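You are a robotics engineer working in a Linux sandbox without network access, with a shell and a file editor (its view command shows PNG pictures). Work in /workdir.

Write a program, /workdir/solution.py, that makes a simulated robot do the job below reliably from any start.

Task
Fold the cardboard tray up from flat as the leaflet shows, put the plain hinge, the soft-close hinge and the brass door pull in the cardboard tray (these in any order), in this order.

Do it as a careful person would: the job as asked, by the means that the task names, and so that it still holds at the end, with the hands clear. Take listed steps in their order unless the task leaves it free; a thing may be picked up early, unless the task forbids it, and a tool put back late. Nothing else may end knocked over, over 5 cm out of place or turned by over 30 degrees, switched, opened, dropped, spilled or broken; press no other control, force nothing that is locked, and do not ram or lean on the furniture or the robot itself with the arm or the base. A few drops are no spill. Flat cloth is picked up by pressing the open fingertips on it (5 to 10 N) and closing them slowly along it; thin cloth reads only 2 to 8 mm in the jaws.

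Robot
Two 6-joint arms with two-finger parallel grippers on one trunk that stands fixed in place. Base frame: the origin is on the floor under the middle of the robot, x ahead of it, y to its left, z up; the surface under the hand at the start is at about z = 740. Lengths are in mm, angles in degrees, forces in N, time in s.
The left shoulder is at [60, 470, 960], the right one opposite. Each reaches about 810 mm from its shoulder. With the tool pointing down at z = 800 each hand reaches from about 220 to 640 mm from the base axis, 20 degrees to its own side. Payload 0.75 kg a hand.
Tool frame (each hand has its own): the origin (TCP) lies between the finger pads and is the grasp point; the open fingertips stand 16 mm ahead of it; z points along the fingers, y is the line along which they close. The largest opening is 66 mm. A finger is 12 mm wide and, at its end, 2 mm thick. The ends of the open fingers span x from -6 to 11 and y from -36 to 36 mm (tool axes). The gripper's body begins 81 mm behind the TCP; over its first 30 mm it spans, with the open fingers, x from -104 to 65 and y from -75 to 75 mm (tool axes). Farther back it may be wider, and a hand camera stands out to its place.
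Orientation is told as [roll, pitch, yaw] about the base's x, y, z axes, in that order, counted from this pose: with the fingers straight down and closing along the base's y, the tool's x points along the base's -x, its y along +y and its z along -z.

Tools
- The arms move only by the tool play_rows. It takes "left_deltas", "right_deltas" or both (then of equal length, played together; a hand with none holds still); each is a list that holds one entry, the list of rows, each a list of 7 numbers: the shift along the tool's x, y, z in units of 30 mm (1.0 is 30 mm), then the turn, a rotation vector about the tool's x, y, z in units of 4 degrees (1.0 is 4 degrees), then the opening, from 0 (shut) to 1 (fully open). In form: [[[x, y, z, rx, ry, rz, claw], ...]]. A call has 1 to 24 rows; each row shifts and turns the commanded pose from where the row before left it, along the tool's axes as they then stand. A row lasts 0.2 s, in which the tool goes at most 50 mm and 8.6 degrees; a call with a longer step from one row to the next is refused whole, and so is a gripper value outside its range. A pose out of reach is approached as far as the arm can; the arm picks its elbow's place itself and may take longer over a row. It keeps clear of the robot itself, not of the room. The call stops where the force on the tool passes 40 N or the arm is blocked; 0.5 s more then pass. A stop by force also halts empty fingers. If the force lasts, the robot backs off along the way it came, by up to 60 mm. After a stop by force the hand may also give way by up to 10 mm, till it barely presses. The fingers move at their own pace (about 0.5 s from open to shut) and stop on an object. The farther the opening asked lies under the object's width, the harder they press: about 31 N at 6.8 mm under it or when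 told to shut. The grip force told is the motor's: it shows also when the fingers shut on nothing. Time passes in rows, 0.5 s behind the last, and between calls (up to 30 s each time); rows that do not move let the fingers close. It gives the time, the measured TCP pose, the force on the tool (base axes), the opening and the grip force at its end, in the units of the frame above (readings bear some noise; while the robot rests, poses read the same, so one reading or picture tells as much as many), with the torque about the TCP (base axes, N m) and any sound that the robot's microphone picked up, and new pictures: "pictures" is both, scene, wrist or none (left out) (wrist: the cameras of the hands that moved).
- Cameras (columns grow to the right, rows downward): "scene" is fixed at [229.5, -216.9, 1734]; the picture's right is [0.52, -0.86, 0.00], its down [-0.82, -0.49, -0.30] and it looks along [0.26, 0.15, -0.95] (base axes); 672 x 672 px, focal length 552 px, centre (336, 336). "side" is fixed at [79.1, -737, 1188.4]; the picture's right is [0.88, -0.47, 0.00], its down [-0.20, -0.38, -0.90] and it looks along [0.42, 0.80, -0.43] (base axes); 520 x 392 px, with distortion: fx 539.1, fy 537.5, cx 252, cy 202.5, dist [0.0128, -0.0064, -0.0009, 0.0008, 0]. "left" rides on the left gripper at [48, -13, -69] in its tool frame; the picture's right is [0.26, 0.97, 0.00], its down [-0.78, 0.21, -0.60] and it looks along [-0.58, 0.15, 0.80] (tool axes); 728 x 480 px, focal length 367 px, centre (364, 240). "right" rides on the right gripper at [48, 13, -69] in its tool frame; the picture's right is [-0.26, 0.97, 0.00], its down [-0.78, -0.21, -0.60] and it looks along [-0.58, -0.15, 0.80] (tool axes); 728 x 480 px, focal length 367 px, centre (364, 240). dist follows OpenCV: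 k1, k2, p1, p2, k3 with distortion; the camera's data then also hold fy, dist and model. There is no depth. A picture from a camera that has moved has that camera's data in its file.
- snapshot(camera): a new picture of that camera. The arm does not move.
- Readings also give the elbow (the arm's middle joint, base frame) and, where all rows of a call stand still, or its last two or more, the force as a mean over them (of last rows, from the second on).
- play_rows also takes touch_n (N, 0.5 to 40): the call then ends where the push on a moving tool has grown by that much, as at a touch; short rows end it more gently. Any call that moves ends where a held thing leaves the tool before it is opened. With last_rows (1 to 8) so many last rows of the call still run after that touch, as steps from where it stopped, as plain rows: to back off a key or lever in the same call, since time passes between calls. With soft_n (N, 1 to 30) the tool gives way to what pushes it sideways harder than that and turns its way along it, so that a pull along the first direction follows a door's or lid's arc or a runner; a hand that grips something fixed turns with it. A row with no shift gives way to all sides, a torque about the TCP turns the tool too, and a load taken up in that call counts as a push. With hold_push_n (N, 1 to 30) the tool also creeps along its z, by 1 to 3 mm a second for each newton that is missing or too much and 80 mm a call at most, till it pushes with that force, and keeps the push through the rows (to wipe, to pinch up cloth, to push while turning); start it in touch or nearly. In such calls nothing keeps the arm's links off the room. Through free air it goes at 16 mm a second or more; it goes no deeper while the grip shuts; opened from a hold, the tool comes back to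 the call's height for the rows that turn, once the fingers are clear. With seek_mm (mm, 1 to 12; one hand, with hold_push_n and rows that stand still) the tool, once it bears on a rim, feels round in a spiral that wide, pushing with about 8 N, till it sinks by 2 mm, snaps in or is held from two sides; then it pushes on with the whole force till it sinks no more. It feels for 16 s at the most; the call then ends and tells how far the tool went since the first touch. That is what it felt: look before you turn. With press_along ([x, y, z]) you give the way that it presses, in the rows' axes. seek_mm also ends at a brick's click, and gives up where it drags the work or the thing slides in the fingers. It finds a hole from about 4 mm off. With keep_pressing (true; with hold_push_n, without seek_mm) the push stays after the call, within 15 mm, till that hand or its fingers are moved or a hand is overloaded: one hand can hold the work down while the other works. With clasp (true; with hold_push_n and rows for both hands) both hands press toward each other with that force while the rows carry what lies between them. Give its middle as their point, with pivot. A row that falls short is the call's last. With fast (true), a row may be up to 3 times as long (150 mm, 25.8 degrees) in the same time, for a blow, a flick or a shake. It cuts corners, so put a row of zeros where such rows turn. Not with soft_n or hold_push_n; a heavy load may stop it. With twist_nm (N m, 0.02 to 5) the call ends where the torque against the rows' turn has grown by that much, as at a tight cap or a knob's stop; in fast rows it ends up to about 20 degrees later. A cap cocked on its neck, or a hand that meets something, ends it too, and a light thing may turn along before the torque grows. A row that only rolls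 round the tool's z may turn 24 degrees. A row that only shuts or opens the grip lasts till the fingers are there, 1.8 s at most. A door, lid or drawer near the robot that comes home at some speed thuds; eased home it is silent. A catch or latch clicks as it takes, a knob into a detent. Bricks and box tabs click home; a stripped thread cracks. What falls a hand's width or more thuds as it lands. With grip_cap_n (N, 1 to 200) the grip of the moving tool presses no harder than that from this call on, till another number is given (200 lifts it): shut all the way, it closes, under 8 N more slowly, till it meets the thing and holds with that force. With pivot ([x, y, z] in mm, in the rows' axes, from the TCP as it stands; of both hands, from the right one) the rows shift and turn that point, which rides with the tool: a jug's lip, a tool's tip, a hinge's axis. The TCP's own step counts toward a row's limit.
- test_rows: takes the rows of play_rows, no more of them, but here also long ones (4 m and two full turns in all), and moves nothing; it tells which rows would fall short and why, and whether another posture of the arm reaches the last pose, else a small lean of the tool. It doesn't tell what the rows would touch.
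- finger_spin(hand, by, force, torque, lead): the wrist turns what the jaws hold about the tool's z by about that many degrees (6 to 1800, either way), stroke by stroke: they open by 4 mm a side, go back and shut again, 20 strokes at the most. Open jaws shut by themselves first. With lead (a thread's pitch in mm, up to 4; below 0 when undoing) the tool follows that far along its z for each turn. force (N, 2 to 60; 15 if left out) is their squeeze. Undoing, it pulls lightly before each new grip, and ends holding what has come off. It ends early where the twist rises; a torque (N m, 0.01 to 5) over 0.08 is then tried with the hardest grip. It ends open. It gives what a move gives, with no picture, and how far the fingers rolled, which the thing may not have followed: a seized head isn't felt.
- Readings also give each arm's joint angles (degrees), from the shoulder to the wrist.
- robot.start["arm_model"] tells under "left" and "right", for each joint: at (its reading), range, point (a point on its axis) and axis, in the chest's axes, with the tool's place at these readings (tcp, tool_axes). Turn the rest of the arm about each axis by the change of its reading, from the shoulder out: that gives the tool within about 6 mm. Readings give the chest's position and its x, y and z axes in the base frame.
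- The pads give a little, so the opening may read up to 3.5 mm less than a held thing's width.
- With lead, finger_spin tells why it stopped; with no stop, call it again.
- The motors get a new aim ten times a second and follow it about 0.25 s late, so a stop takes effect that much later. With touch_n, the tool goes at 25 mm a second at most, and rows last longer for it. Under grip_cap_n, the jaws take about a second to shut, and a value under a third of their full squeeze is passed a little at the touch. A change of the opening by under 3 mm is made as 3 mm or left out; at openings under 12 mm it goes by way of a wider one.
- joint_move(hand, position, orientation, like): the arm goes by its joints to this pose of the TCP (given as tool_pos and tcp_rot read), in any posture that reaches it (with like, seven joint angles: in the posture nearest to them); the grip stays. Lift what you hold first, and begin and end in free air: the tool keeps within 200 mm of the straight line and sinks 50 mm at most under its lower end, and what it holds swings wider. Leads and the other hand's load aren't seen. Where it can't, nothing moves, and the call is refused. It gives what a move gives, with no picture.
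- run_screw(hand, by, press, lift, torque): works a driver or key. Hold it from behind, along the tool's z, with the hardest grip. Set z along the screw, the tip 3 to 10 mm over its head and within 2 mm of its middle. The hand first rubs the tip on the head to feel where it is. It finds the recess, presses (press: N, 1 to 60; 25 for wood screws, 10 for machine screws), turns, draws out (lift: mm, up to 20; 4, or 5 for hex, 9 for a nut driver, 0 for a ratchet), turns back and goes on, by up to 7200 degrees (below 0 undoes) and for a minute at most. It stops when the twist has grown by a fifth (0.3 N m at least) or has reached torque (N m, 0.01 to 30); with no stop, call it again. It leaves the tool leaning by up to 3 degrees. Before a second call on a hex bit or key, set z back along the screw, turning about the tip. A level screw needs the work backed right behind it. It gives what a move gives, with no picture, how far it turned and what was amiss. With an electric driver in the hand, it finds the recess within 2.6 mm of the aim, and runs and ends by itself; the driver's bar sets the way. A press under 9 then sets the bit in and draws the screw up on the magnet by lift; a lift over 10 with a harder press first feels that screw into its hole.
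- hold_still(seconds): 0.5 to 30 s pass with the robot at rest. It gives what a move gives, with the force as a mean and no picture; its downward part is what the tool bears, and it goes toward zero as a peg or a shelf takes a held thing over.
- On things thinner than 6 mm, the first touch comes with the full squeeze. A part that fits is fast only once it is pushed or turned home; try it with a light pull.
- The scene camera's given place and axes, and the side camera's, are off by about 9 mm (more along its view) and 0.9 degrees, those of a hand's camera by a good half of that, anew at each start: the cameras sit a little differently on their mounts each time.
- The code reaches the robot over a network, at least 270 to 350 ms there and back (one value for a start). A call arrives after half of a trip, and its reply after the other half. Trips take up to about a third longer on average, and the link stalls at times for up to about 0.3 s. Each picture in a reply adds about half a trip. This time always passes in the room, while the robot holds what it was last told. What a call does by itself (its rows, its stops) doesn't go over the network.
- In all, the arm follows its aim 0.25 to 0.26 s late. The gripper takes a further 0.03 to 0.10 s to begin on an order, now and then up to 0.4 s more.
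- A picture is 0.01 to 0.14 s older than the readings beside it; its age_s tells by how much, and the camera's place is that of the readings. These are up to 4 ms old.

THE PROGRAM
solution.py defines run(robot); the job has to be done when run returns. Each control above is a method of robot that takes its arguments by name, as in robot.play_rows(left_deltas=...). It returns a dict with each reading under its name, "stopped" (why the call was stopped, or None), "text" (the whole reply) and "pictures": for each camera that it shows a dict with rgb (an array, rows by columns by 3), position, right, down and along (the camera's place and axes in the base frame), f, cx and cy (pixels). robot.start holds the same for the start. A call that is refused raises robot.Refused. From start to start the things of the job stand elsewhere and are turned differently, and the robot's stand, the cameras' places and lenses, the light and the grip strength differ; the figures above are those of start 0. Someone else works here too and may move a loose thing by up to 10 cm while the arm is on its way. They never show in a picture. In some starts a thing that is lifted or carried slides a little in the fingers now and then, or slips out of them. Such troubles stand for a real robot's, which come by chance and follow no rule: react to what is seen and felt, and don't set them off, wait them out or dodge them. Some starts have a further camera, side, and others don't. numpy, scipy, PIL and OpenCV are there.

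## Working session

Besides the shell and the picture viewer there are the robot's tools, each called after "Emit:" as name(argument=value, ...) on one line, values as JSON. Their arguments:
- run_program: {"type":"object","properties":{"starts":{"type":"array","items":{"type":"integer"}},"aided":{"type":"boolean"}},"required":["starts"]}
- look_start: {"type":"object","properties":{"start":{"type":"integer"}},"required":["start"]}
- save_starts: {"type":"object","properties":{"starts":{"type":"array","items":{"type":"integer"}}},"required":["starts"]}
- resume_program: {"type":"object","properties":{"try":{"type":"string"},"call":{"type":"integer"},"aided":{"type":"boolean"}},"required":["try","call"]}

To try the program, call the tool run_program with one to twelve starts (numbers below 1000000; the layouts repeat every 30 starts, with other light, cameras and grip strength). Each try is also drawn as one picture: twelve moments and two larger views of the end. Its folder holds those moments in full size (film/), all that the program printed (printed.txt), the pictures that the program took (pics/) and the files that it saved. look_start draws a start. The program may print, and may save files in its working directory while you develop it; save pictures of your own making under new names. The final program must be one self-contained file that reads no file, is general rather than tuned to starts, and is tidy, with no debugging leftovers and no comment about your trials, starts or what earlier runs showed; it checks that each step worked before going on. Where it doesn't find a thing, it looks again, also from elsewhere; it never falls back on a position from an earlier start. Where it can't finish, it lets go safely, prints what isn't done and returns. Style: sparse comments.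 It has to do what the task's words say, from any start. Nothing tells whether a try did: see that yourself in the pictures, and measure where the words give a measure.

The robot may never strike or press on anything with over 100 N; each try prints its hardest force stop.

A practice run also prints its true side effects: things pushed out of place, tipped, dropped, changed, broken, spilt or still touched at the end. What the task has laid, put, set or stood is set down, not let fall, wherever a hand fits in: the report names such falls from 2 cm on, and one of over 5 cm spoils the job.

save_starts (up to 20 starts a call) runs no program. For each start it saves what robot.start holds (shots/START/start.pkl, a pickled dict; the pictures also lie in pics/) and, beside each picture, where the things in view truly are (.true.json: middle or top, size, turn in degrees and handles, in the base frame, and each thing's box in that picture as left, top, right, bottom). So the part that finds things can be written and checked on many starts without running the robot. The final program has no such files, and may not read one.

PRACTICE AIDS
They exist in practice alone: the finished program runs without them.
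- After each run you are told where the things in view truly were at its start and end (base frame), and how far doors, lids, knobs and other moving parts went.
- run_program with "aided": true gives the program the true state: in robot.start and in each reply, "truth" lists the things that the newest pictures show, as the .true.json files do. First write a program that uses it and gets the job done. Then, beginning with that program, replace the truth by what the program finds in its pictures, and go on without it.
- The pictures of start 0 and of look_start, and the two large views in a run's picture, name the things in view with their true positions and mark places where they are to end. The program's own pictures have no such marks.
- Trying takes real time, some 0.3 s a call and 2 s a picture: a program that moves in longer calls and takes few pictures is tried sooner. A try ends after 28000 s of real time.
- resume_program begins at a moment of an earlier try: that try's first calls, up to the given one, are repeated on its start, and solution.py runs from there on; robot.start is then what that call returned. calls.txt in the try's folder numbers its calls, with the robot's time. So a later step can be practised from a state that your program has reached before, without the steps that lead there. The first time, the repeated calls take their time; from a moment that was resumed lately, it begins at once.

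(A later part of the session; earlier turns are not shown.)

```bash
cd /workdir; cat src/c_calib.py src/d_station.py
```

```text
# ---------------------------------------------------------------- calibration

def hand_view(arm, picture, q, gap=OPEN):
    p, axes = arm.fk(q + arm.offsets)
    eye, camera = hand_camera(arm, arm.mount)
    view = View(picture, arm.neutral, p + axes @ eye, axes @ camera)
    view.hide_hand(p, axes, gap)
    view.pivot = p + axes @ TIP
    return view


def finger_rim():
    """Like rim_samples, for the open fingers' ends in the tool frame; the third point lies inside."""
    samples = []
    for finger in (-1, 1):
        edges = [((8.77, 34.95, 16.36), (0.2, 0.42, -1), range(2, 32, 2), (-1, -1, 0)),
                 ((8.77, 33, 16.36), (-1, 0, 0), range(2, 9), (0, 0, -1)),
                 ((-1.17, 33, 16.36), (-0.35, 0.09, -1), range(2, 32, 2), (1, 0, 0))]
        for start, along, steps, inward in edges:
            for k in steps:
                p = np.array(start) + k * np.array(along)
                samples += [v * [1, finger, 1] for v in (p, p + 0.1 * np.array(along), p + 0.3 * np.array(inward))]
    return np.array(samples)


FINGER_RIM = finger_rim()


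def finger_pixels(view, arm, mount):
    eye, axes = hand_camera(arm, mount)
    return view.pixels((FINGER_RIM - eye) @ axes)


def find_fingers(arm, pictures):
    """Finds the fingers' ends against the card; returns the misses of a camera mount, in pixels."""
    views = [View(picture, arm.neutral) for picture in pictures]
    view = views[0]
    view.tint = np.max([v.tint for v in views], 0)
    view.card = ramp(view.tint, 20, 40)
    points, normals = rim_normals(finger_pixels(view, arm, np.zeros(6)))
    eye, axes = hand_camera(arm, np.zeros(6))
    shifts = np.array(list(itertools.product(np.arange(-18, 18.1, 1.25), repeat=3)))
    pixels = view.pixels((FINGER_RIM[::3] - eye - shifts[:, None]) @ axes)
    contrast = sum(sample(view.card, pixels - k * normals) - sample(view.card, pixels + k * normals) for k in (3, 7))
    arm.mount = np.r_[shifts[contrast.sum(1).argmax()], ZERO]
    points, normals = rim_normals(finger_pixels(view, arm, arm.mount))
    offsets, clear = view.find_edges(points, normals, 6)
    if clear.mean() < 0.5:
        raise Setback(f"the {arm.name} fingers do not show against the card")
    targets = points + normals * offsets[:, None]
    return lambda mount: ((finger_pixels(view, arm, mount)[::3] - targets) * normals).sum(1)[clear]


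class Calibration:
    """Solves for the joints' offsets, the cameras' mounts and the blank's pose from pictures of the blank."""

    def __init__(self, arms, tray):
        self.arms, self.guess, self.tray = list(arms), tray, tray
        self.x = np.zeros(27)
        self.fingers, self.sightings = {}, []

    def unpack(self, x):
        tray = self.guess.moved(np.array([x[24], x[25], 0, 0, 0, x[26]]), self.guess.origin)
        return tray, {arm: x[12 * i:12 * i + 12].reshape(2, 6) for i, arm in enumerate(self.arms)}

    def misses(self, x):
        tray, hands = self.unpack(x)
        misses = [x / (2 * ([1.2, 0.6, 0.6, 2.5, 2, 2] + [5] * 3 + [0.6] * 3) + [25, 25, 2])]
        misses += [fingers(hands[arm][1]) for arm, fingers in self.fingers.items()]
        for arm, q, view, seen, whiten in self.sightings:
            p, axes = arm.fk(q + hands[arm][0])
            eye, camera = hand_camera(arm, hands[arm][1])
            to_view = view.axes @ (axes @ camera).T
            expected = Tray(view.eye + to_view @ (tray.origin - p - axes @ eye), to_view @ tray.axes, tray.angles)
            shift = seen.at(*expected.local(view.pivot)) - view.pivot
            misses.append(whiten @ np.r_[shift, turn_of(seen.axes @ expected.axes.T)])
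        return np.concatenate(misses)

    def add_hand(self, arm, shots):
        """Takes in one hand's (picture, joint readings); returns how many of them showed the blank."""
        arm.neutral = np.median([neutral_warmth(picture) for picture, _ in shots])
        self.fingers[arm] = find_fingers(arm, [picture for picture, _ in shots])
        first = 12 * self.arms.index(arm)
        self.x[first + 6:first + 12] = arm.mount
        count = 0
        for picture, q in shots:
            view, start = hand_view(arm, picture, q), self.tray
            if count < 2:
                start = search_tray(view, start, range(-12, 13, 2), 120)[0]
            seen, share, covariance = fit_tray(view, start, view.pivot, [15, 15, 15, 3, 3, 3],
                                               reaches=(30, 20, 12, 8, 5, 3, 3))
            if share > 0.55:
                covariance += np.diag([0.7] * 3 + [0.2] * 3) ** 2
                self.sightings.append((arm, q, view, seen, np.linalg.inv(np.linalg.cholesky(covariance))))
                self.x = least_squares(self.misses, self.x, loss="soft_l1", f_scale=2, max_nfev=8).x
                self.tray, hands = self.unpack(self.x)
                for hand, (offsets, mount) in hands.items():
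                    hand.offsets, hand.mount = offsets, mount
                count += 1
        return count


# ---------------------------------------------------------------- the work station

SPREAD = [5, 5, 1.2, 0.25, 0.25, 2]

# Fingertip's x, y and height from the middle of the blank's end; lean across and inward; spin.
CALIBRATION_POSES = [(0, 60, 230, 0, 10, 0), (0, 0, 75, 0, 10, 0), (-50, 20, 130, 10, 0, -45),
                     (-70, 0, 120, 0, 10, -90), (-30, 40, 110, -15, 25, -70), (-70, -40, 130, 25, 20, -90),
                     (30, 30, 130, 20, 5, 25), (10, 70, 120, -15, 25, 10)]


class Station(Rig):
    """Keeps the hands, the cameras and the tray in one frame."""

    def __init__(self, robot):
        super().__init__(robot)
        self.tray = Tray(np.array([440, 0, TABLE]), np.eye(3))
        self.scene_fix = np.zeros(6)

    def lift(self, arm, height):
        p = arm.planned()[0]
        if p[2] < TABLE + height - 1:
            arm.to(on_table(p, height))

    def stow(self, *arms):
        """Takes the hands out of the scene camera's way."""
        for arm in arms or self.arms.values():
            self.lift(arm, 130)
            arm.swing(np.array([220, 520 * arm.end, 950]), tool_axes(-UP, LEFT, -AHEAD), gap=OPEN)
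        self.move()

    def scene_view(self):
        picture = self.picture("scene")
        axes = np.column_stack([picture["right"], picture["down"], picture["along"]])
        return View(picture, neutral_warmth(picture), picture["position"] + self.scene_fix[:3],
                    turn(self.scene_fix[3:]) @ axes)

    def settle(self, tray, pivot):
        """Takes the tray as seen near the pivot, standing level."""
        axes = turn(UP * wrap(tray.yaw, 180))
        self.tray = Tray(pivot - axes @ (tray.local(pivot) * (1 if abs(wrap(tray.yaw)) < 90 else [-1, -1, 1])),
                         axes, tray.angles)

    def survey(self):
        """Finds the tray in the scene camera's picture, wherever it lies; returns that view."""
        self.stow()
        view = self.scene_view()
        flat = not any(self.tray.angles.values())
        tray = Tray(np.array([440, 0, TABLE]), np.eye(3) if flat else self.tray.axes, self.tray.angles)
        tray, score = search_tray(view, tray, range(-88, 90, 4) if flat else range(-48, 49, 4), 270)
        tray, share, _ = fit_tray(view, tray, tray.origin, [10, 10, 0.1, 0.01, 0.01, 4], reaches=(6, 4, 3, 3))
        if score < 0.4 or share < 0.4:
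            raise Setback("the scene camera does not show the tray")
        self.tray = tray
        return view

    def within_reach(self, arm, p, radius):
        away = (p - arm.shoulder) * [1, 1, 0]
        return p - unit(away) * max(0, norm(away) - radius)

    def calibration_shots(self, arm):
        shots, outward = [], self.tray.y * arm.end
        for x, y, height, across, inward, spin in CALIBRATION_POSES:
            p = self.within_reach(arm, self.tray.at(x, arm.end * (150 + y), height), 540)
            p[0] = np.clip(p[0], 300, 490)
            camera_side = turn(-UP * spin * arm.end) @ outward
            axes = tool_axes(-UP + self.tray.x * tan(across) - outward * tan(inward), np.cross(camera_side, UP),
                             camera_side)
            if arm.reaches(p, axes):
                arm.swing(p, axes, gap=OPEN)
                self.move()
                shots.append((self.picture(arm.name), arm.q))
        self.stow(arm)
        return shots

    def calibrate(self):
        """Works out from pictures of the flat blank where the fingertips and the cameras truly are."""
        self.survey()
        before = self.tray
        shots = {arm: self.calibration_shots(arm) for arm in self.arms.values()}
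        view = self.survey()
        if norm(self.tray.origin - before.origin) > 3 or abs(self.tray.yaw - before.yaw) > 1:
            raise Setback("the blank was moved")
        seen, calibration = self.tray, Calibration(shots, self.tray)
        for arm in shots:
            if calibration.add_hand(arm, shots[arm]) < 4:
                raise Setback(f"the {arm.name} camera shows too little of the blank")
        self.tray = calibration.tray
        seen = fit_tray(view, seen, seen.origin, [10, 10, 12, 0.6, 0.6, 2], reaches=(4, 3, 3))[0]
        correction = self.tray.axes @ seen.axes.T
        self.scene_fix = np.r_[self.tray.origin + correction @ (view.eye - seen.origin) - view.eye,
                               turn_of(correction)]

    def ready(self, arm):
        """Plans the way to where the hand's camera shows its end of the tray."""
        outward = self.tray.y * arm.end
        p = self.within_reach(arm, self.tray.at(0, arm.end * 200, 115), 560)
        if norm(arm.planned()[0] - p) > 10 or arm.gap < OPEN:
            self.lift(arm, 85)
            arm.swing(p, tool_axes(-UP - outward * tan(5), self.tray.x, outward), gap=OPEN)

    def hand_view(self, arm):
        view, other = hand_view(arm, self.picture(arm.name), arm.q, arm.width), self.arms[-arm.end]
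        view.hide_hand(*other.fk(other.q + other.offsets), other.width, slack=5)
        return view

    def inspect(self, end, *unsure):
        """Looks at one end of the tray and brings its pose and its creases up to date."""
        self.ready(self.arms[end])
        self.move()
        view, pivot, angles = self.hand_view(self.arms[end]), self.tray.at(0, end * 150), self.tray.angles
        creases = [c for c in angles if (c[0] == "wall" or c[-1] == end) and (angles[c] or c in unsure)]
        for search in (False, True):
            tray = search_tray(view, self.tray, range(-12, 13, 2), 45)[0] if search else self.tray
            for _ in range(2):
                tray = Tray(on_table(tray.origin), turn(UP * tray.yaw), angles)
                for crease in unsure:
                    tray = scan_crease(view, tray, crease) if crease[0] in ("wall", "ear", "outer") else tray
                tray, self.share, _ = fit_tray(view, tray, pivot, SPREAD, creases)
            if self.share > 0.55:
                return self.settle(tray, pivot)
        raise Setback("the tray is not where it was")
```

```bash
cd /workdir; cat src/e_fold.py
```

```text
# ---------------------------------------------------------------- folding

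HOME, HOME_YAW = np.array([402, 0, TABLE]), -7.5
HOLD = 14


def finger_toward(axes, direction, gap=OPEN):
    return fingertip(np.sign(axes[:, 1] @ direction), gap)


def flap_face(outer, top, inner, distance):
    """In the tray's y and z: a point on the inner wall's outer face, and the normal into that face."""
    def along(angle):
        return np.array([cos(angle), sin(angle)])

    last = outer + top + inner
    middle = [HALF_Y, CARD / 2] + 52 * along(outer) + 4.8 * along(outer + top) + distance * along(last)
    return middle - CARD / 2 * along(last + 90), along(last + 90)


class Folder(Station):
    """Folds the tray: one hand holds it down while the other works at its own end."""

    def leaning(self, end, lean):
        return tool_axes(-UP - end * self.tray.y * tan(lean), self.tray.y, -self.tray.x)

    def expect(self, angles):
        self.tray = self.tray.bent(angles)

    def confirm(self, crease, least):
        if self.tray.angles[crease] < least:
            raise Setback(f"the {crease[0]} crease stands at only {self.tray.angles[crease]:.0f} degrees")

    def hold(self, end, spot, lean, *unsure):
        """Holds the tray down at that spot for work at that end."""
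        holder = self.arms[-end]
        self.lift(holder, 100)
        holder.swing(self.tray.at(*spot, 100), self.leaning(-end, lean), gap=0)
        self.inspect(end, *unsure)
        holder.to(self.tray.at(*spot, 12))
        self.move()
        holder.to(on_table(holder.planned()[0], CARD + 1), force=-UP * HOLD, resting=True)
        self.move()
        self.inspect(end)

    def unpress(self, arm):
        p = arm.point()
        arm.to(p, force=-UP * 8, rows=3, resting=True)
        arm.to(p + UP * 12, rows=4)

    def release(self, end):
        holder = self.arms[-end]
        self.unpress(holder)
        self.lift(holder, 85)
        self.move()
        self.ready(holder)
        self.move()

    def peel(self, end, x, length, radius, top):
        """Presses a fingertip against a flat flap's far edge and carries that edge up."""
        arm, holder, outward = self.arms[end], self.arms[-end], self.tray.y * end
        axes, edge = self.leaning(end, 5), self.tray.at(x, end * length)
        at, push, sink = finger_toward(axes, outward), 4.5, (1, 2.2, 0.2, 3.2)[self.failures % 4]
        arm.swing(edge + outward * 4 + UP * 85, axes, at)
        arm.to(edge + outward * 4 + UP * 7, at=at)
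        self.move()
        arm.to(edge + outward * 4 - UP * sink, at=at, step=3)
        self.move(learn=False)
        arm.to(edge - UP * sink, at=at, force=-outward * push, rows=6)
        holder.by(ZERO, force=-UP * HOLD + outward * push * 0.7, rows=6, resting=True)
        self.move()
        edge, angle = np.r_[arm.point(at)[:2], edge[2]], -np.degrees(sink / radius)
        while angle < top:
            angle += np.degrees(np.interp(angle, [0, 8, 20], [0.5, 0.8, 2]) / radius)
            radial = outward * cos(angle) + UP * sin(angle)
            arm.add(arm.solve(edge + (radial - outward) * radius, axes, at, arm.goal), at=at,
                    force=-radial * push * np.interp(angle, [20, 50], [1, 0.7]))
        self.move()
        holder.by(ZERO, force=-UP * HOLD, resting=True)
        p = arm.point(at)
        arm.to(p + UP * 3, at=at, rows=3)
        arm.to(np.r_[(edge + outward * 15)[:2], p[2] + 8], at=at)
        self.move()

    def pinch(self, arm, p, axes, gaps):
        for gap in (*gaps, 0, 0, 0):
            arm.to(p, axes, gap=gap)
        self.move()
        if not 0.3 < arm.width < 6:
            raise Setback("the fingers missed the card")

    def wall_axes(self, side, angle):
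        """The directions up a long wall and into the tray from it."""
        across = self.tray.x * side
        return across * cos(angle) + UP * sin(angle), UP * cos(angle) - across * sin(angle)

    def roll(self, side, end):
        """Takes a raised ear and bends its wall up with it."""
        arm, outward, root = self.arms[end], self.tray.y * end, self.tray.at(side * HALF_X, end * EAR_ROOT, CARD / 2)

        def pose(angle):
            up, inward = self.wall_axes(side, angle)
            along = outward * cos(42) + inward * sin(42)
            return root + up * 28 + along * 44, tool_axes(-along * cos(25) - up * sin(25),
                                                          inward * cos(42) - outward * sin(42), self.tray.x * side)

        p, axes = pose(0)
        lower = finger_toward(axes, -UP)
        under = np.r_[(p + axes @ (lower - TIP))[:2], root[2] + 5]
        arm.swing(under + outward * 35 + UP * 50, axes, lower)
        arm.to(under + outward * 35, at=lower)
        self.move()
        arm.to(under, at=lower, step=10)
        self.move()
        self.pinch(arm, p, axes, (50, 34, 18))
        for angle in range(5, 61, 5):
            arm.to(*pose(angle), force=self.wall_axes(side, angle)[1] * 1.5)
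        self.move()
        for angle in range(55, 29, -5):
            arm.to(*pose(angle))
        arm.by(ZERO, gap=30, rows=3)
        arm.by(-arm.planned()[1][:, 2] * 45)
        self.move()
        self.expect({("wall", side): 28, ("ear", side, end): 20})

    def flatten(self, side, end):
        """Pushes a bent ear back into line with its wall."""
        arm, outward = self.arms[end], self.tray.y * end
        up, inward = self.wall_axes(side, self.tray.angles["wall", side])
        p = self.tray.at(side * HALF_X, end * (EAR_ROOT + 50), CARD / 2) + up * 22
        arm.swing(p + inward * 50, tool_axes(-UP - outward * tan(15), self.tray.x, outward), gap=0)
        arm.to(p + inward * 20)
        self.move()
        arm.to(p - inward * 1.5, step=5)
        arm.by(ZERO, rows=8)
        self.move(learn=False)
        arm.to(p + inward * 20, step=8)
        self.expect({("ear", side, end): 7})

    def start_wall(self, side, end):
        """Gives a long wall enough of a bend for a finger to get under it."""
        wall, ear = ("wall", side), ("ear", side, end)
        self.hold(end, (side * 55, -end * 20), 30, wall, ear)
        if self.tray.angles[wall] < 15:
            if self.tray.angles[ear] < 9:
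                self.peel(end, side * 90, EAR_END, EAR_END - EAR_ROOT, 46)
                self.inspect(end, ear)
                self.confirm(ear, 9)
            self.roll(side, end)
            self.inspect(end, wall, ear)
        if self.tray.angles[ear] > 12:
            self.flatten(side, end)
            self.inspect(end, wall, ear)
        self.confirm(wall, 15)
        self.release(end)

    def raise_wall(self, side, end):
        """Bends a long wall well past upright, so that it springs back to upright."""
        arm, wall = self.arms[end], ("wall", side)
        self.hold(end, (-side * 15, -end * 68), 25, wall)
        across, outward, lean = self.tray.x * side, self.tray.y * end, 18 if side > 0 else 14
        axes = tool_axes(-UP - across * tan(lean) - outward * tan(22 if side > 0 else 14), across, outward)
        at, root = finger_toward(axes, across), self.tray.at(side * HALF_X, end * 65)

        def contact(angle):
            up, inward = self.wall_axes(side, angle)
            along_finger = self.wall_axes(side, max(angle, 85 - lean))[0]
            return root + up * WALL - along_finger * 12 + (UP - inward) * CARD / 2

        arm.swing(root + across * 60 + UP * 85, axes, at)
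        arm.to(root + across * 58 + UP * 12, at=at)
        self.move()
        for angle in np.linspace(26, 148, 21):
            push = self.wall_axes(side, angle)[1] * np.interp(angle, [26, 40], [0, 1.8])
            arm.to(contact(angle), at=at, force=push, step=8)
        self.move()
        self.wait(8)
        for angle in np.linspace(148, 70, 6):
            arm.to(contact(angle), at=at)
        self.expect({wall: 85})
        self.inspect(end, wall)
        self.confirm(wall, 78)
        self.release(end)

    def fold_ear(self, side, end):
        """Takes an ear from above and bends it well past square."""
        arm, ear, skew = self.arms[end], ("ear", side, end), 9 if side > 0 else 0
        outward, root = self.tray.y * end, self.tray.at(side * HALF_X, end * EAR_ROOT, CARD / 2)

        def pose(angle, wall=88):
            up, inward = self.wall_axes(side, wall)
            along, normal = outward * cos(angle) + inward * sin(angle), inward * cos(angle) - outward * sin(angle)
            return root + up * 32 + along * 48, tool_axes(along * tan(skew) - up, normal, along * side)

        start = self.tray.angles[ear]
        p, axes = pose(start)
        arm.swing(p + UP * 50, axes, gap=40)
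        self.move()
        arm.to(p, step=15)
        self.move()
        self.pinch(arm, p, axes, (25, 10))
        for angle in np.linspace(start, 157, 28)[1:]:
            arm.to(*pose(angle), force=unit(pose(angle + 1)[0] - pose(angle)[0]) * 0.4)
        self.move()
        self.wait(7)
        for angle in np.linspace(157, 92, 12)[1:]:
            arm.to(*pose(angle))
        arm.by(ZERO, gap=24, rows=3)
        self.expect({ear: 93})
        self.inspect(end, ear)
        self.confirm(ear, 70)

    def fold_ears(self, end):
        ears = [("ear", side, end) for side in (-1, 1)]
        self.hold(end, (0, -end * 135), 10, *ears)
        for ear in ears:
            if self.tray.angles[ear] < 70:
                self.fold_ear(*ear[1:])
        self.release(end)

    def rear(self, end):
        """Gets under a peeled end flap, stands it up and bends its inner wall over."""
        arm, outward, axes = self.arms[end], self.tray.y * end, self.leaning(end, 28)
        at = finger_toward(axes, outward)

        def reach(y, z, **options):
            arm.to(self.tray.at(0, end * y, z), at=at, **options)

        arm.swing(self.tray.at(0, end * 230, 70), axes, at)
        reach(226, 30)
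        reach(224, 5, step=10)
        self.move()
        reach(207, 4, step=6)
        for outer, bend in ((3, 15), (20, 28), (45, 35), (70, 38), (90, 40), (90, 60), (90, 80), (90, 100), (90, 115)):
            p, normal = flap_face(outer, bend / 2, bend / 2, 38)
            reach(*p, force=(outward * normal[0] + UP * normal[1]) * (0.5 if bend < 50 else 1.1), step=8)
        self.move()
        self.wait(4)
        for outer, bend in ((90, 90), (88, 62), (70, 58), (45, 55), (30, 50)):
            reach(*flap_face(outer, bend / 2, bend / 2, 38)[0], step=15)
        arm.by(outward * 15 + UP * 75)
        self.move()
        self.expect(flap_angles(end, 50, 64))

    def bend(self, end):
        return self.tray.angles["top", end] + self.tray.angles["inner", end]

    def tuck(self, end):
        """Rolls the inner wall over the ears and down, with the other finger behind the outer wall.

        A flap that has sprung back from an earlier tuck is first stood up by that other finger.
        """
        arm, outward, outer = self.arms[end], self.tray.y * end, self.tray.angles["outer", end]

        def reach(y, z, lean, gap, finger=-1, **options):
            axes = self.leaning(end, lean)
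            arm.to(self.tray.at(45, end * y, z), axes, finger_toward(axes, outward * finger, gap), gap, **options)

        axes = self.leaning(end, 25)
        arm.swing(self.tray.at(45, end * 175, 125), axes, finger_toward(axes, -outward))
        stages = [(90, bend) for bend in (110, 120, 130, 140, 150, 160, 172)]
        if self.bend(end) < 85:
            reach(165, 75, 25, OPEN, step=20)
            stages = [(50, 55), (70, 55), (90, 58), (90, 75), (90, 90), (90, 100)] + stages
        else:
            behind = HALF_Y + 52 * cos(outer) + 8
            reach(behind, 90, 20, OPEN, finger=1)
            reach(behind, 52 * sin(outer) - 10, 20, OPEN, finger=1, step=10)
            reach(HALF_Y + 12, 41, 20, OPEN, finger=1, step=6)
            for gap in (OPEN, 58, 50, 42, 36):
                reach(HALF_Y + 1, 41, 25, gap, finger=1, force=-outward * 1.5, step=4, rows=2)
        self.move()
        for outer, bend in stages:
            top, lean = np.clip(bend - 128, 8, 54), np.clip(170 - bend, 0, 25)
            p, normal = flap_face(outer, top, bend - top, 30)
            gap = (HALF_Y + CARD / 2 - p[0]) / cos(lean) + np.interp(bend, [60, 100], [16, 0])
            reach(*p, lean, min(gap, OPEN) if outer == 90 else OPEN, step=8,
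                  force=(outward * normal[0] * (bend < 90) + UP * normal[1]) * 1.1)
        self.move()
        self.expect({("outer", end): 90, ("top", end): 40, ("inner", end): 131})
        if arm.point()[2] > TABLE + 38:
            raise Setback("the inner wall did not go down")

    def latch(self, end):
        """The holder moves to the end's ridge and presses the tabs home while the other hand pinches the wall."""
        arm, holder, outward = self.arms[end], self.arms[-end], self.tray.y * end
        pointing = -UP + (self.tray.x * sin(58) + outward * cos(58)) * tan(35)
        ridge, loose, clicks = self.tray.at(-53, end * 103, 56), arm.gap, self.clicks
        self.unpress(holder)
        self.lift(holder, 76)
        holder.to(ridge - outward * 90 + UP * 14, tool_axes(pointing, np.cross(pointing, outward), -outward))
        self.move()
        for offset, force in ((1.5, 18), (4, 21), (-1, 21)):
            arm.by(ZERO, gap=loose)
            holder.to(ridge + UP * 13)
            self.move()
            seen, share, _ = fit_tray(self.hand_view(holder), self.tray, ridge, SPREAD, [("wall", -1)])
            found = seen.at(*self.tray.local(ridge)) - ridge if share > 0.5 else ZERO
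            spot = ridge + outward * (found @ outward + offset)
            holder.to(spot + UP * 7)
            holder.to(spot, step=3)
            self.move(learn=False)
            holder.to(spot, force=-UP * 11, rows=4, resting=True)
            self.move()
            arm.by(ZERO, gap=0, rows=6)
            self.move(grip_cap_n=6)
            holder.to(spot, force=-UP * force, rows=4, resting=True)
            self.move()
            self.unpress(holder)
            self.move()
            if self.clicks > clicks:
                break
        holder.by(UP * 10 - outward * 90)
        self.move()
        arm.by(ZERO, gap=OPEN, rows=4)
        self.lift(arm, 100)
        self.move(grip_cap_n=200)
        self.ready(holder)
        self.expect(flap_angles(end, 90, 180) if self.clicks > clicks else flap_angles(end, 52, 105))

    def close_end(self, end):
        outer, *_ = flap = ("outer", end), ("top", end), ("inner", end)
        self.hold(end, (-25, -end * 42), 15, *flap)
        if self.tray.angles[outer] > 82:
            return self.release(end)
        if self.tray.angles[outer] < 35 and self.bend(end) < 85:
            if self.bend(end) < 12:
                self.peel(end, 0, FLAP_END, FLAP_END - TOP_ROOT - 2.4, 55)
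                self.inspect(end, *flap)
                if self.bend(end) < 12:
                    raise Setback("the end flap still lies flat")
            self.rear(end)
            self.inspect(end, *flap)
            self.confirm(outer, 35)
        self.tuck(end)
        self.latch(end)
        self.inspect(end, *flap)
        self.confirm(outer, 82)

    def drag_path(self, end, y, motion):
        """Poses of a fingertip that takes the tray through this motion, or None if they are out of reach."""
        tray, arm = self.tray, self.arms[end]
        stages = [tray.moved(motion * k, tray.origin)
                  for k in np.linspace(0, 1, int((norm(motion[:3]) + 2.5 * abs(motion[5])) / 7) + 2)]
        stances = [(0, 15, 0), (-25, 15, 0), (-25, 15, 40)]
        if max(tray.angles.values()) < 35:
            stances += [(-45, 25, 0), (-45, 25, 40), (-45, 35, 40)]
        for x, lean, spin in stances:
            axes = tray.axes.T @ turn(UP * spin * end) @ self.leaning(end, lean)
            path = [(stage.at(x, end * y, CARD + 1), stage.axes @ axes) for stage in stages]
            if all(arm.reaches(p + UP * height, a) for p, a in (path[0], path[-1]) for height in (0, 90)):
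                return path
        return None

    def drag(self):
        """Slides the tray toward its working place under pressing fingertips; it takes two to turn it."""
        motion = np.r_[(HOME - self.tray.origin)[:2], 0, 0, 0, HOME_YAW - self.tray.yaw]
        spots = {end: 135 if self.tray.angles["outer", end] < 8 else 42 for end in self.arms}
        paths = {self.arms[end]: self.drag_path(end, y, motion) for end, y in spots.items()}
        if not all(paths.values()) or sum(spots.values()) < 150:
            end, motion[5] = (1 if self.tray.origin[1] > 0 else -1), 0
            paths = {self.arms[end]: self.drag_path(end, 42, motion) or self.drag_path(end, spots[end], motion)}
        if not all(paths.values()):
            raise GiveUp("the tray is out of reach")
        for arm, ((p, axes), *_) in paths.items():
            arm.swing(p + UP * 90, axes, gap=0)
            arm.to(p + UP * 10)
        self.move()
        for arm, path in paths.items():
            arm.to(path[0][0], force=-UP * 8, resting=True)
        self.move()
        for arm, path in paths.items():
            for (before, _), (p, axes) in zip(path, path[1:]):
                arm.add(arm.solve(p, axes, TIP, arm.goal), force=-UP * 8 + unit(p - before) * 3.2)
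        self.move()
        for arm in paths:
            self.unpress(arm)
        self.move()

    def centre(self):
        for _ in range(6):
            if norm((self.tray.origin - HOME)[:2]) < 10 and abs(self.tray.yaw - HOME_YAW) < 3:
                return
            self.drag()
            self.survey()
        raise Setback("the tray does not slide into place")
```

```bash
cd /workdir/dev; cat shim.py watch.py; echo -----; cat x2.py; echo ----; cat x3.py; echo ----; cat off.py; echo ----; cat o2.py; echo ----; cat o3.py; echo ---; cat show.py; ls ../runs | tail -20; ls ../shots
```

```text
# ======== development shim
import pickle,glob,traceback,sys
np.set_printoptions(precision=1,suppress=True,linewidth=220)
class Spy:
    def __init__(s,robot):
        s.robot=robot; s.start=robot.start; s.n=0; s.T={}; s.log=[]; s.job=None; s.Refused=robot.Refused; s.see(robot.start); s.tag=''
    def see(s,r): s.T.update({t['name']:t for t in r.get('truth',[])})
    def __getattr__(s,name):
        def call(**k):
            r=getattr(s.robot,name)(**k); s.n+=1; s.see(r)
            for l in r['text'].split('\n'):
                if any(w in l for w in ('reach','heard','short','clear')): print('  >',l[:160])
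            if r['stopped']: print('  STOP',s.n,r['stopped'][:100])
            if name=='snapshot' and s.job:
                import cv2
                p=dict(r['pictures'][k['camera']]); p['png']=cv2.imencode('.png',p.pop('rgb'))[1]
                j=s.job
                s.log.append(dict(n=s.n,cam=k['camera'],tag=s.tag,pic=p,rep={a:b for a,b in r.items() if a not in('pictures','text')},T=dict(s.T),
                    cal={e:(a.offsets,a.mount,a.neutral) for e,a in j.arms.items()},q={e:a.q for e,a in j.arms.items()},w={e:a.width for e,a in j.arms.items()},fix=j.scene_fix,tray=(j.tray.origin,j.tray.axes,j.tray.angles)))
            return r
        return call
    def angles(s):
        out={}
        for n,t in s.T.items():
            w=n.split()[2:]
            if 'now' in t and n.startswith('cardboard'):
                g={'front':-1,'back':1,'left':1,'right':-1}
                k=('wall',g[w[0]]) if len(w)==2 else ('ear',g[w[1]],g[w[0]]) if w[2]=='ear' else ({'outer':'outer','wall':'top','inner':'inner'}[w[1]],g[w[0]])
                out[k]=t['now']
        return out
    def tray(s):
        t=s.T['cardboard tray']; return Tray(np.array([*t['centre'][:2],TABLE]),turn(UP*(t['yaw']%180-90)),{**dict.fromkeys(list(PANELS)[1:],0.0),**s.angles()})
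    def save(s): pickle.dump(s.log,open('log.pkl','wb'))
    def mark(s,name):
        j=s.job; d={k:v for k,v in j.__dict__.items() if k not in('robot',) and not callable(v)}
        pickle.dump((pack(d),s.n),open(name+'.pkl','wb')); print(f'== {name}: call {s.n}')
    def resume(s,run,name):
        d,s.n=pickle.load(open(glob.glob(f'/workdir/runs/{run}*')[0]+f'/{name}.pkl','rb')); s.job.__dict__.update(unpack(d))
def pack(v):
    if type(v).__name__ in ('Arm','Tray','Thing'): return ('@',type(v).__name__,pack(v.__dict__))
    if isinstance(v,dict): return {k:pack(x) for k,x in v.items()}
    if isinstance(v,list): return [pack(x) for x in v]
    return v
def unpack(v):
    if isinstance(v,tuple) and len(v)==3 and isinstance(v[0],str) and v[0]=='@':
        o=object.__new__(globals()[v[1]]); o.__dict__.update(unpack(v[2])); return o
    if isinstance(v,dict): return {k:unpack(x) for k,x in v.items()}
    if isinstance(v,list): return [unpack(x) for x in v]
    return v
def short(k): return k[0][0]+''.join('-+'[v>0] for v in k[1:])
def run(robot):
    spy=Spy(robot)
    try: test(spy)
    except Exception: traceback.print_exc(file=sys.stdout)
    spy.save()
def watch(spy,j):
    ins=j.inspect
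    def inspect(end,*u):
        spy.tag=(end,u)
        try: ins(end,*u)
        finally:
            t=spy.tray(); e=j.tray.local(t.at(0,end*150))-[0,end*150,0]
            print(f'look{end:+d} {spy.n} s{j.share:.2f}',e,f'{j.tray.yaw-t.yaw:.1f}',' '.join(f'{short(k)}{j.tray.angles[k]:.0f}/{v:.0f}' for k,v in t.angles.items() if (k[0]=='wall' or k[-1]==end) and max(abs(v),abs(j.tray.angles[k]))>2))
    j.inspect=inspect
    sv=j.survey
    def survey():
        spy.tag='survey'; v=sv(); t=spy.tray(); print('survey',spy.n,j.tray.origin,f'{j.tray.yaw:.1f}',t.origin,t.yaw); return v
    j.survey=survey
def trace(spy,j,end,cams=None):
    mv=j.move
    def move(**k):
        mv(**k)
        for c in cams or (j.arms[end].name,): j.picture(c)
        A=spy.angles(); a,o=j.arms[end],j.arms[-end]; L=lambda p:j.tray.local(p)*[1,end,1]
        f=finger_toward(a.planned()[1],-j.tray.y*end,a.width); t=spy.tray()
        print('   ',spy.n,[round(A[c,end]) for c in('outer','top','inner')],'in',L(a.point(f)),'out',L(a.point(f*[1,-1,1])),'w',a.width,a.grip,'hold',L(o.point()),'tray',L(t.at(0,end*105)))
    j.move=move
-----
def test(spy):
    j=spy.job=Folder(spy); j.failures=0; watch(spy,j)
    spy.resume('046_start18','s3')
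    steps=[(j.start_wall,-1,1),(j.start_wall,1,-1),(j.raise_wall,-1,1),(j.raise_wall,1,-1),(j.fold_ears,1),(j.fold_ears,-1),(j.close_end,1),(j.close_end,-1)]
    for i,(f,*a) in enumerate(steps):
        if i>3: f(*a); spy.mark(f's{i}')
----
def test(spy):
    j=spy.job=Folder(spy); j.failures=0; watch(spy,j)
    spy.resume('047_start18','s6'); spy.n=252
    for a in j.arms.values(): a.update(spy.start); a.forget_plan(); a.gap=66
    j.expect(flap_angles(-1,52,105))
    tk=j.tuck
    def tuck(end): trace(spy,j,end,('right',)); tk(end)
    j.tuck=tuck
    j.close_end(-1); spy.mark('s7')
----
"""Replays logged pictures offline."""
import pickle,cv2,glob,numpy as np,sol as S
np.set_printoptions(precision=1,suppress=True,linewidth=200)
def load(run): return pickle.load(open(glob.glob(f'/workdir/runs/{run}*')[0]+'/log.pkl','rb'))
def pic(l): p=dict(l['pic']); p['rgb']=cv2.imdecode(p['png'],1); return p
def job(l,cls=None,widths=(66,66)):
    j=object.__new__(cls or S.Folder); j.arms={}
    for e,w in zip((1,-1),widths):
        a=j.arms[e]=object.__new__(S.Arm); a.end=e; a.name='left' if e>0 else 'right'; a.shoulder=np.array([60,470*e,960.])
        a.offsets,a.mount,a.neutral=l['cal'][e]; a.q=a.goal=l['q'][e]; a.width=a.gap=l.get('w',{}).get(e,w)
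    j.tray=S.Tray(*l['tray']); j.scene_fix=l['fix']; j.picture=lambda c:pic(l); j.ready=j.move=j.stow=lambda *a,**k:None
    return j
def overlay(view,tray=None,polys=()):
    im=np.clip(view.rgb,0,255).astype('u1')[...,::-1].copy(); im[view.hidden>0]//=2
    for p in (tray.place(S.OUTLINES,view.eye) if tray else polys): cv2.polylines(im,[np.round(view.project(p)*8).astype('i4')],True,(0,255,0),1,cv2.LINE_AA,3)
    return im
def sheet(ims,cols=2,k=1,out='/workdir/dev/a.png'):
    ims=[cv2.resize(i,None,fx=k,fy=k,interpolation=cv2.INTER_AREA if k<1 else cv2.INTER_CUBIC) for i in ims]; h,w=np.max([i.shape[:2] for i in ims],0)
    ims=[np.pad(i,((0,h-i.shape[0]),(0,w-i.shape[1]),(0,0))) for i in ims]
    while len(ims)%cols: ims.append(ims[0]*0)
    cv2.imwrite(out,np.vstack([np.hstack(ims[i:i+cols]) for i in range(0,len(ims),cols)]))
----
from off import *
import json
def things(k,cam='scene'):
    d=json.load(open(f'/workdir/shots/{k}/pics/000_{cam}.true.json')); return {o['name']:o for o in (d if isinstance(d,list) else d['things'])}
def scene(k):
    p=pickle.load(open(f'/workdir/shots/{k}/start.pkl','rb'))['pictures']['scene']
    return S.View(p,S.neutral_warmth(p),np.array(p['position']),np.column_stack([p['right'],p['down'],p['along']]))
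if __name__=='__main__':
    ims=[]
    for k in range(30):
        v=scene(k); xs=np.arange(850,150,-3.5); ys=np.arange(620,-620,-3.5)
        g=np.stack([*np.meshgrid(xs,ys,indexing='ij'),np.full((len(xs),len(ys)),745)],-1)
        im=S.sample(v.rgb,v.project(g)).astype('u1')[...,::-1].copy(); cv2.putText(im,str(k),(2,14),0,.5,(0,255,255)); ims.append(im)
    sheet(ims,5)
    print(things(0)['plain hinge'])
----
from o2 import *
ims=[]
for name in ('plain hinge','soft-close hinge','brass door pull'):
  for k in range(30):
    T=things(k).get(name)
    if not T: continue
    v=scene(k); b=T['box']; c=np.array([(b[0]+b[2])/2,(b[1]+b[3])/2]); im=cv2.getRectSubPix(v.rgb,(84,84),tuple(c)).astype('u1')[...,::-1].copy()
    im=cv2.resize(im,None,fx=1.5,fy=1.5,interpolation=cv2.INTER_CUBIC); cv2.putText(im,str(k),(2,14),0,.5,(0,255,255)); ims.append(im)
sheet(ims,14)
L=load('044_start18'); ims=[]
for l in L:
    if l['tag'] in l['T'] and l['cam']!='scene':
        e=1 if l['cam']=='left' else -1; j=job(l); v=S.hand_view(j.arms[e],pic(l),l['q'][e]); T=l['T'][l['tag']]
        R=S.turn(S.UP*T['yaw']); us=np.arange(-70,70,.25); vs=np.arange(-40,40,.25)
        h={'plain hinge':11,'soft-close hinge':11,'brass door pull':2}[l['tag']]
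        g=S.on_table(T['centre'],h)+[3,0,0]+us[None,:,None]*R[:,0]+vs[:,None,None]*R[:,1]
        im=S.sample(v.rgb,v.project(g)).astype('u1')[...,::-1].copy()
        for u in range(-60,61,10): cv2.line(im,(280+u*4,0),(280+u*4,8+8*(u==0)),(0,255,0))
        for u in range(-30,31,10): cv2.line(im,(0,160+u*4),(8+8*(u==0),160+u*4),(0,255,0))
        cv2.putText(im,str(((v.eye-S.on_table(T['centre']))@R).round()),(20,310),0,.5,(0,255,255)); ims.append(im)
sheet(ims,3,out='b.png')
---
import sys
from off import *
L={l['n']:l for l in load(sys.argv[1])}; ims=[]
for n in map(int,sys.argv[4:]):
    n=min(L,key=lambda m:abs(m-n)); im=pic(L[n])['rgb'][...,::-1].copy(); cv2.putText(im,f"{n} {L[n]['cam']}",(5,20),0,.7,(0,255,255),2); ims.append(im)
sheet(ims,int(sys.argv[2]),float(sys.argv[3]))
036_start18
037_start18
038_start18
039_start18
040_start18
041_start18
042_start18
043_start12
043_start18
044_start12
044_start18
045_start18
046_start18
047_start18
048_start18
049_start18
050_start18
051_start18
052_start18
053_start18
0
1
10
11
12
13
14
15
16
17
18
19
2
20
21
22
23
24
25
26
27
28
29
3
4
5
6
7
8
9
```

```bash
cd /workdir/dev; cat fake.py fake2.py f7.py; ls ../shots/0 ../shots/0/pics; cat ../shots/0/pics/*scene.true.json
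```

```text
"""Offline stand-in: follows the commands exactly and reports joint margins and clearances."""
import pickle
from lib1 import *
from scipy.spatial.transform import Rotation as Rot
def rpy(R): return Rot.from_matrix(R@R0.T).as_euler('xyz',degrees=True)
BOX=[((-104,-25,-125),(-55,25,-81)),((-60,-75,-111),(40,75,-81)),((30,-35,-100),(68,35,-60)),((-35,-40,-230),(35,40,-111))]
def cloud():
    P=[]
    for a,b in BOX:
        g=np.stack(np.meshgrid(*[np.linspace(u,v,max(2,int((v-u)/14)+1)) for u,v in zip(a,b)]),-1).reshape(-1,3); P.append(g)
    return np.vstack(P)
CL=cloud()
def dist(P):
    return np.min([np.linalg.norm(np.maximum(np.maximum(np.array(a)-P,P-np.array(b)),0),axis=1).min() for a,b in BOX])
class Fake:
    def __init__(s,k=18,tray=(405,0,-10)):
        s.start=pickle.load(open(f'/workdir/shots/{k}/start.pkl','rb')); s.state=dict(s.start); s.tray=tray; s.rows=0
        s.pose={h:(np.array(s.start[h+'_tool_pos']),from_rpy(s.start[h+'_tcp_rot'])) for h in SIDES}; s.q={h:np.array(s.start[h+'_joint angles'])[[0,1,3,4,5,6]] for h in SIDES}
        s.start['truth']=s.reply()['truth']; s.reset()
    def reset(s): s.worst=dict(margin=99,hands=999,slab=999,xmax=0,low=999,over=999,slack=999,joint=0)
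    def reply(s):
        r=dict(s.state); r.update(stopped=None,text='',pictures={c:None for c in ('scene','side','left','right')},truth=[dict(name='cardboard tray',centre=[s.tray[0],s.tray[1],741],yaw=s.tray[2]+90)]); return r
    def snapshot(s,**k): return s.reply()
    hold_still=snapshot
    def play_rows(s,**kw):
        R={h:kw[h+'_deltas'][0] for h in SIDES if h+'_deltas' in kw}; w=s.worst
        for i in range(len(list(R.values())[0])):
            s.rows+=1
            for h,rows in R.items():
                r=np.array(rows[i]); p,Q=s.pose[h]; s.pose[h]=p+Q@r[:3]*30,Q@rv(r[3:6]*4); s.q[h]=ik(h,*s.pose[h],s.q[h])
                s.state.update({h+'_tool_pos':s.pose[h][0],h+'_tcp_rot':rpy(s.pose[h][1]),h+'_joint angles':np.insert(s.q[h],2,0),h+'_finger_gap':max(r[6]*66,57 if kw.get('grip_cap_n',200)<99 or 39<r[6]*66<41 else 0)})
                mg=np.minimum(s.q[h]-[-175,-104,-99,-175,-105,-175],[175,70,178,175,126,175]-s.q[h])
                if mg.min()<w['margin']: w['margin'],w['joint']=mg.min(),mg.argmin()+1
                w['slack']=min(w['slack'],605.9-np.linalg.norm(s.pose[h][0]-200*s.pose[h][1][:,2]-[60,470*(1 if h=='left' else -1),960]))
            C={h:s.pose[h][0]+CL@s.pose[h][1].T for h in SIDES}
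            w['hands']=min(w['hands'],dist((C['left']-s.pose['right'][0])@s.pose['right'][1])); A=np.vstack(list(C.values()))
            w['slab']=min(w['slab'],np.hypot(np.maximum(A[:,0]-190,0),np.maximum(A[:,2]-833,0)).min()); w['xmax']=max(w['xmax'],(A[:,0]-.35*(A[:,2]-740)).max()); w['low']=min(w['low'],A[:,2].min()-740)
            B=(A-[s.tray[0],s.tray[1],740])@Rz(s.tray[2]); B=B[(np.abs(np.abs(B[:,0])-71)<12)&(np.abs(B[:,1])<175)]
            if len(B): w['over']=min(w['over'],B[:,2].min())
        return s.reply()
    def tell(s,tag): print('##',tag,{k:int(v) for k,v in s.worst.items()},s.rows,file=__import__('sys').stderr); s.reset()
"""Offline dry run of the moves of dev/sol.py with a perfect robot."""
from fake import Fake,CL,dist
import sol,sys,numpy as np
np.set_printoptions(precision=1,suppress=True,linewidth=200)
def make(cls,tray=(402,0,-8),k=18,ff=False):
    r=Fake(k,tray); j=cls(r); j.tray=sol.Tray(np.array([tray[0],tray[1],740.]),sol.turn(sol.UP*tray[2]))
    if not ff: sol.STIFFNESS[:]=10**8
    return r,j
from fake2 import *
S=sol
class J(S.Folder):
    def inspect(s,end,*u):
        s.ready(s.arms[end]); s.move()
        if len(u)==1 and u[0][0]=='ear' and s.tray.angles[u[0]]==0: s.expect({u[0]:16})
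        if len(u)==3 and s.peeled and s.tray.angles[u[2]]==0: s.expect({u[2]:20})
        s.peeled=False
    def peel(s,*a): super().peel(*a); s.peeled=True
    def pinch(s,*a):
        try: super().pinch(*a)
        except S.Setback: pass
    def survey(s): s.stow()
for tray in eval(sys.argv[1]):
  r,j=make(J,tray); j.failures=0; j.peeled=False; j.stow(); r.tell('stow')
  for f,*a in [(j.start_wall,-1,1),(j.start_wall,1,-1),(j.raise_wall,-1,1),(j.raise_wall,1,-1),(j.fold_ears,1),(j.fold_ears,-1),(j.close_end,1),(j.close_end,-1)]:
    try: f(*a)
    except S.Setback as e: print(e)
    r.tell(f.__name__+str(a))
../shots/0:
pics
start.pkl

../shots/0/pics:
000_left.json
000_left.png
000_left.true.json
000_right.json
000_right.png
000_right.true.json
000_scene.json
000_scene.png
000_scene.true.json
000_side.json
000_side.png
000_side.true.json
{"time_s": 0.0, "things": [{"name": "cardboard tray", "centre": [416.0, -23.0, 741.0], "size": [211.0, 142.0, 2.0], "yaw": -103.0, "tilt": 0, "foot_top_z": [740.0, 742.0], "box": [229, 308, 354, 426]}, {"name": "plain hinge", "centre": [403.0, -289.0, 750.0], "size": [100.0, 56.0, 21.0], "yaw": 65.0, "tilt": 0, "foot_top_z": [740.0, 761.0], "box": [400, 424, 447, 481]}, {"name": "cardboard tray inside", "top": [420.0, -24.0, 742.0], "size": [172.0, 116.0], "yaw": -103.0}, {"name": "soft-close hinge", "centre": [571.0, -290.0, 754.0], "size": [100.0, 56.0, 28.0], "yaw": -138.0, "tilt": 0, "foot_top_z": [740.0, 768.0], "box": [442, 345, 477, 398]}, {"name": "brass door pull", "centre": [528.0, 352.0, 754.0], "size": [120.0, 22.0, 28.0], "yaw": 22.0, "tilt": 0, "foot_top_z": [740.0, 768.0], "box": [155, 202, 180, 254]}, {"name": "cardboard tray left front ear", "centre": [354.0, 131.0, 741.0], "handles": [[365.0, 156.0, 741.0]], "moves":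 "turns", "axis": [0.97, -0.23, 0.0], "pivot": [345.0, 100.0, 741.0], "now": 0.0, "shut_open": [90.0, 0.0], "box": [193, 338, 229, 378]}, {"name": "cardboard tray front wall", "centre": [321.0, 0.0, 741.0], "moves": "turns", "axis": [0.23, 0.97, 0.0], "pivot": [347.0, -6.0, 741.0], "now": 0.0, "shut_open": [90.0, 0.0], "box": [209, 360, 305, 458]}, {"name": "cardboard tray right front ear", "centre": [291.0, -132.0, 741.0], "handles": [[289.0, -159.0, 741.0]], "moves": "turns", "axis": [-0.97, 0.23, 0.0], "pivot": [297.0, -101.0, 741.0], "now": 0.0, "shut_open": [90.0, 0.0], "box": [288, 439, 331, 478]}, {"name": "cardboard tray right inner wall", "centre": [372.0, -206.0, 741.0], "handles": [[368.0, -223.0, 741.0]], "moves": "turns", "axis": [-0.97, 0.23, 0.0], "pivot": [378.0, -181.0, 741.0], "now": 0.0, "shut_open": [90.0, 0.0], "box": [382, 405, 404, 438]}, {"name": "cardboard tray right wall top", "centre": [379.0, -179.0, 741.0], "moves": "turns", "axis": [-0.97, 0.23, 0.0], "pivot": [379.0, -176.0, 741.0], "now": 0.0, "shut_open": [90.0, 0.0]}, {"name": "cardboard tray right outer wall", "centre": [385.0, -151.0, 741.0], "moves": "turns", "axis": [-0.97, 0.23, 0.0], "pivot": [391.0, -126.0, 741.0], "now": 0.0, "shut_open": [90.0, 0.0]}, {"name": "cardboard tray left outer wall", "centre": [447.0, 106.0, 741.0], "moves": "turns", "axis": [0.97, -0.23, 0.0], "pivot": [441.0, 80.0, 741.0], "now": 0.0, "shut_open": [90.0, 0.0], "box": [210, 290, 284, 358]}, {"name": "cardboard tray left wall top", "centre": [453.0, 133.0, 741.0], "moves": "turns", "axis": [0.97, -0.23, 0.0], "pivot": [453.0, 131.0, 741.0], "now": 0.0, "shut_open": [90.0, 0.0], "box": [210, 290, 264, 339]}, {"name": "cardboard tray left inner wall", "centre": [460.0, 160.0, 741.0], "handles": [[464.0,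 178.0, 741.0]], "moves": "turns", "axis": [0.97, -0.23, 0.0], "pivot": [454.0, 135.0, 741.0], "now": 0.0, "shut_open": [90.0, 0.0], "box": [194, 274, 263, 337]}, {"name": "cardboard tray right back ear", "centre": [477.0, -176.0, 741.0], "handles": [[467.0, -202.0, 741.0]], "moves": "turns", "axis": [-0.97, 0.23, 0.0], "pivot": [487.0, -146.0, 741.0], "now": 0.0, "shut_open": [90.0, 0.0], "box": [377, 377, 401, 404]}, {"name": "cardboard tray left back ear", "centre": [540.0, 86.0, 741.0], "handles": [[543.0, 114.0, 741.0]], "moves": "turns", "axis": [0.97, -0.23, 0.0], "pivot": [535.0, 55.0, 741.0], "now": 0.0, "shut_open": [90.0, 0.0], "box": [263, 274, 303, 308]}]}
```

```bash
cd /workdir/dev; sed -i "s/    if not T: continue/    if not T or 'box' not in T: continue/" o3.py; rm -f a.png b.png; python3 o3.py; ls -la a.png b.png
```

```text
-rw-r--r-- 1 agent agent 1707832 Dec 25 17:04 a.png
-rw-r--r-- 1 agent agent 1127446 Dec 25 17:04 b.png
```

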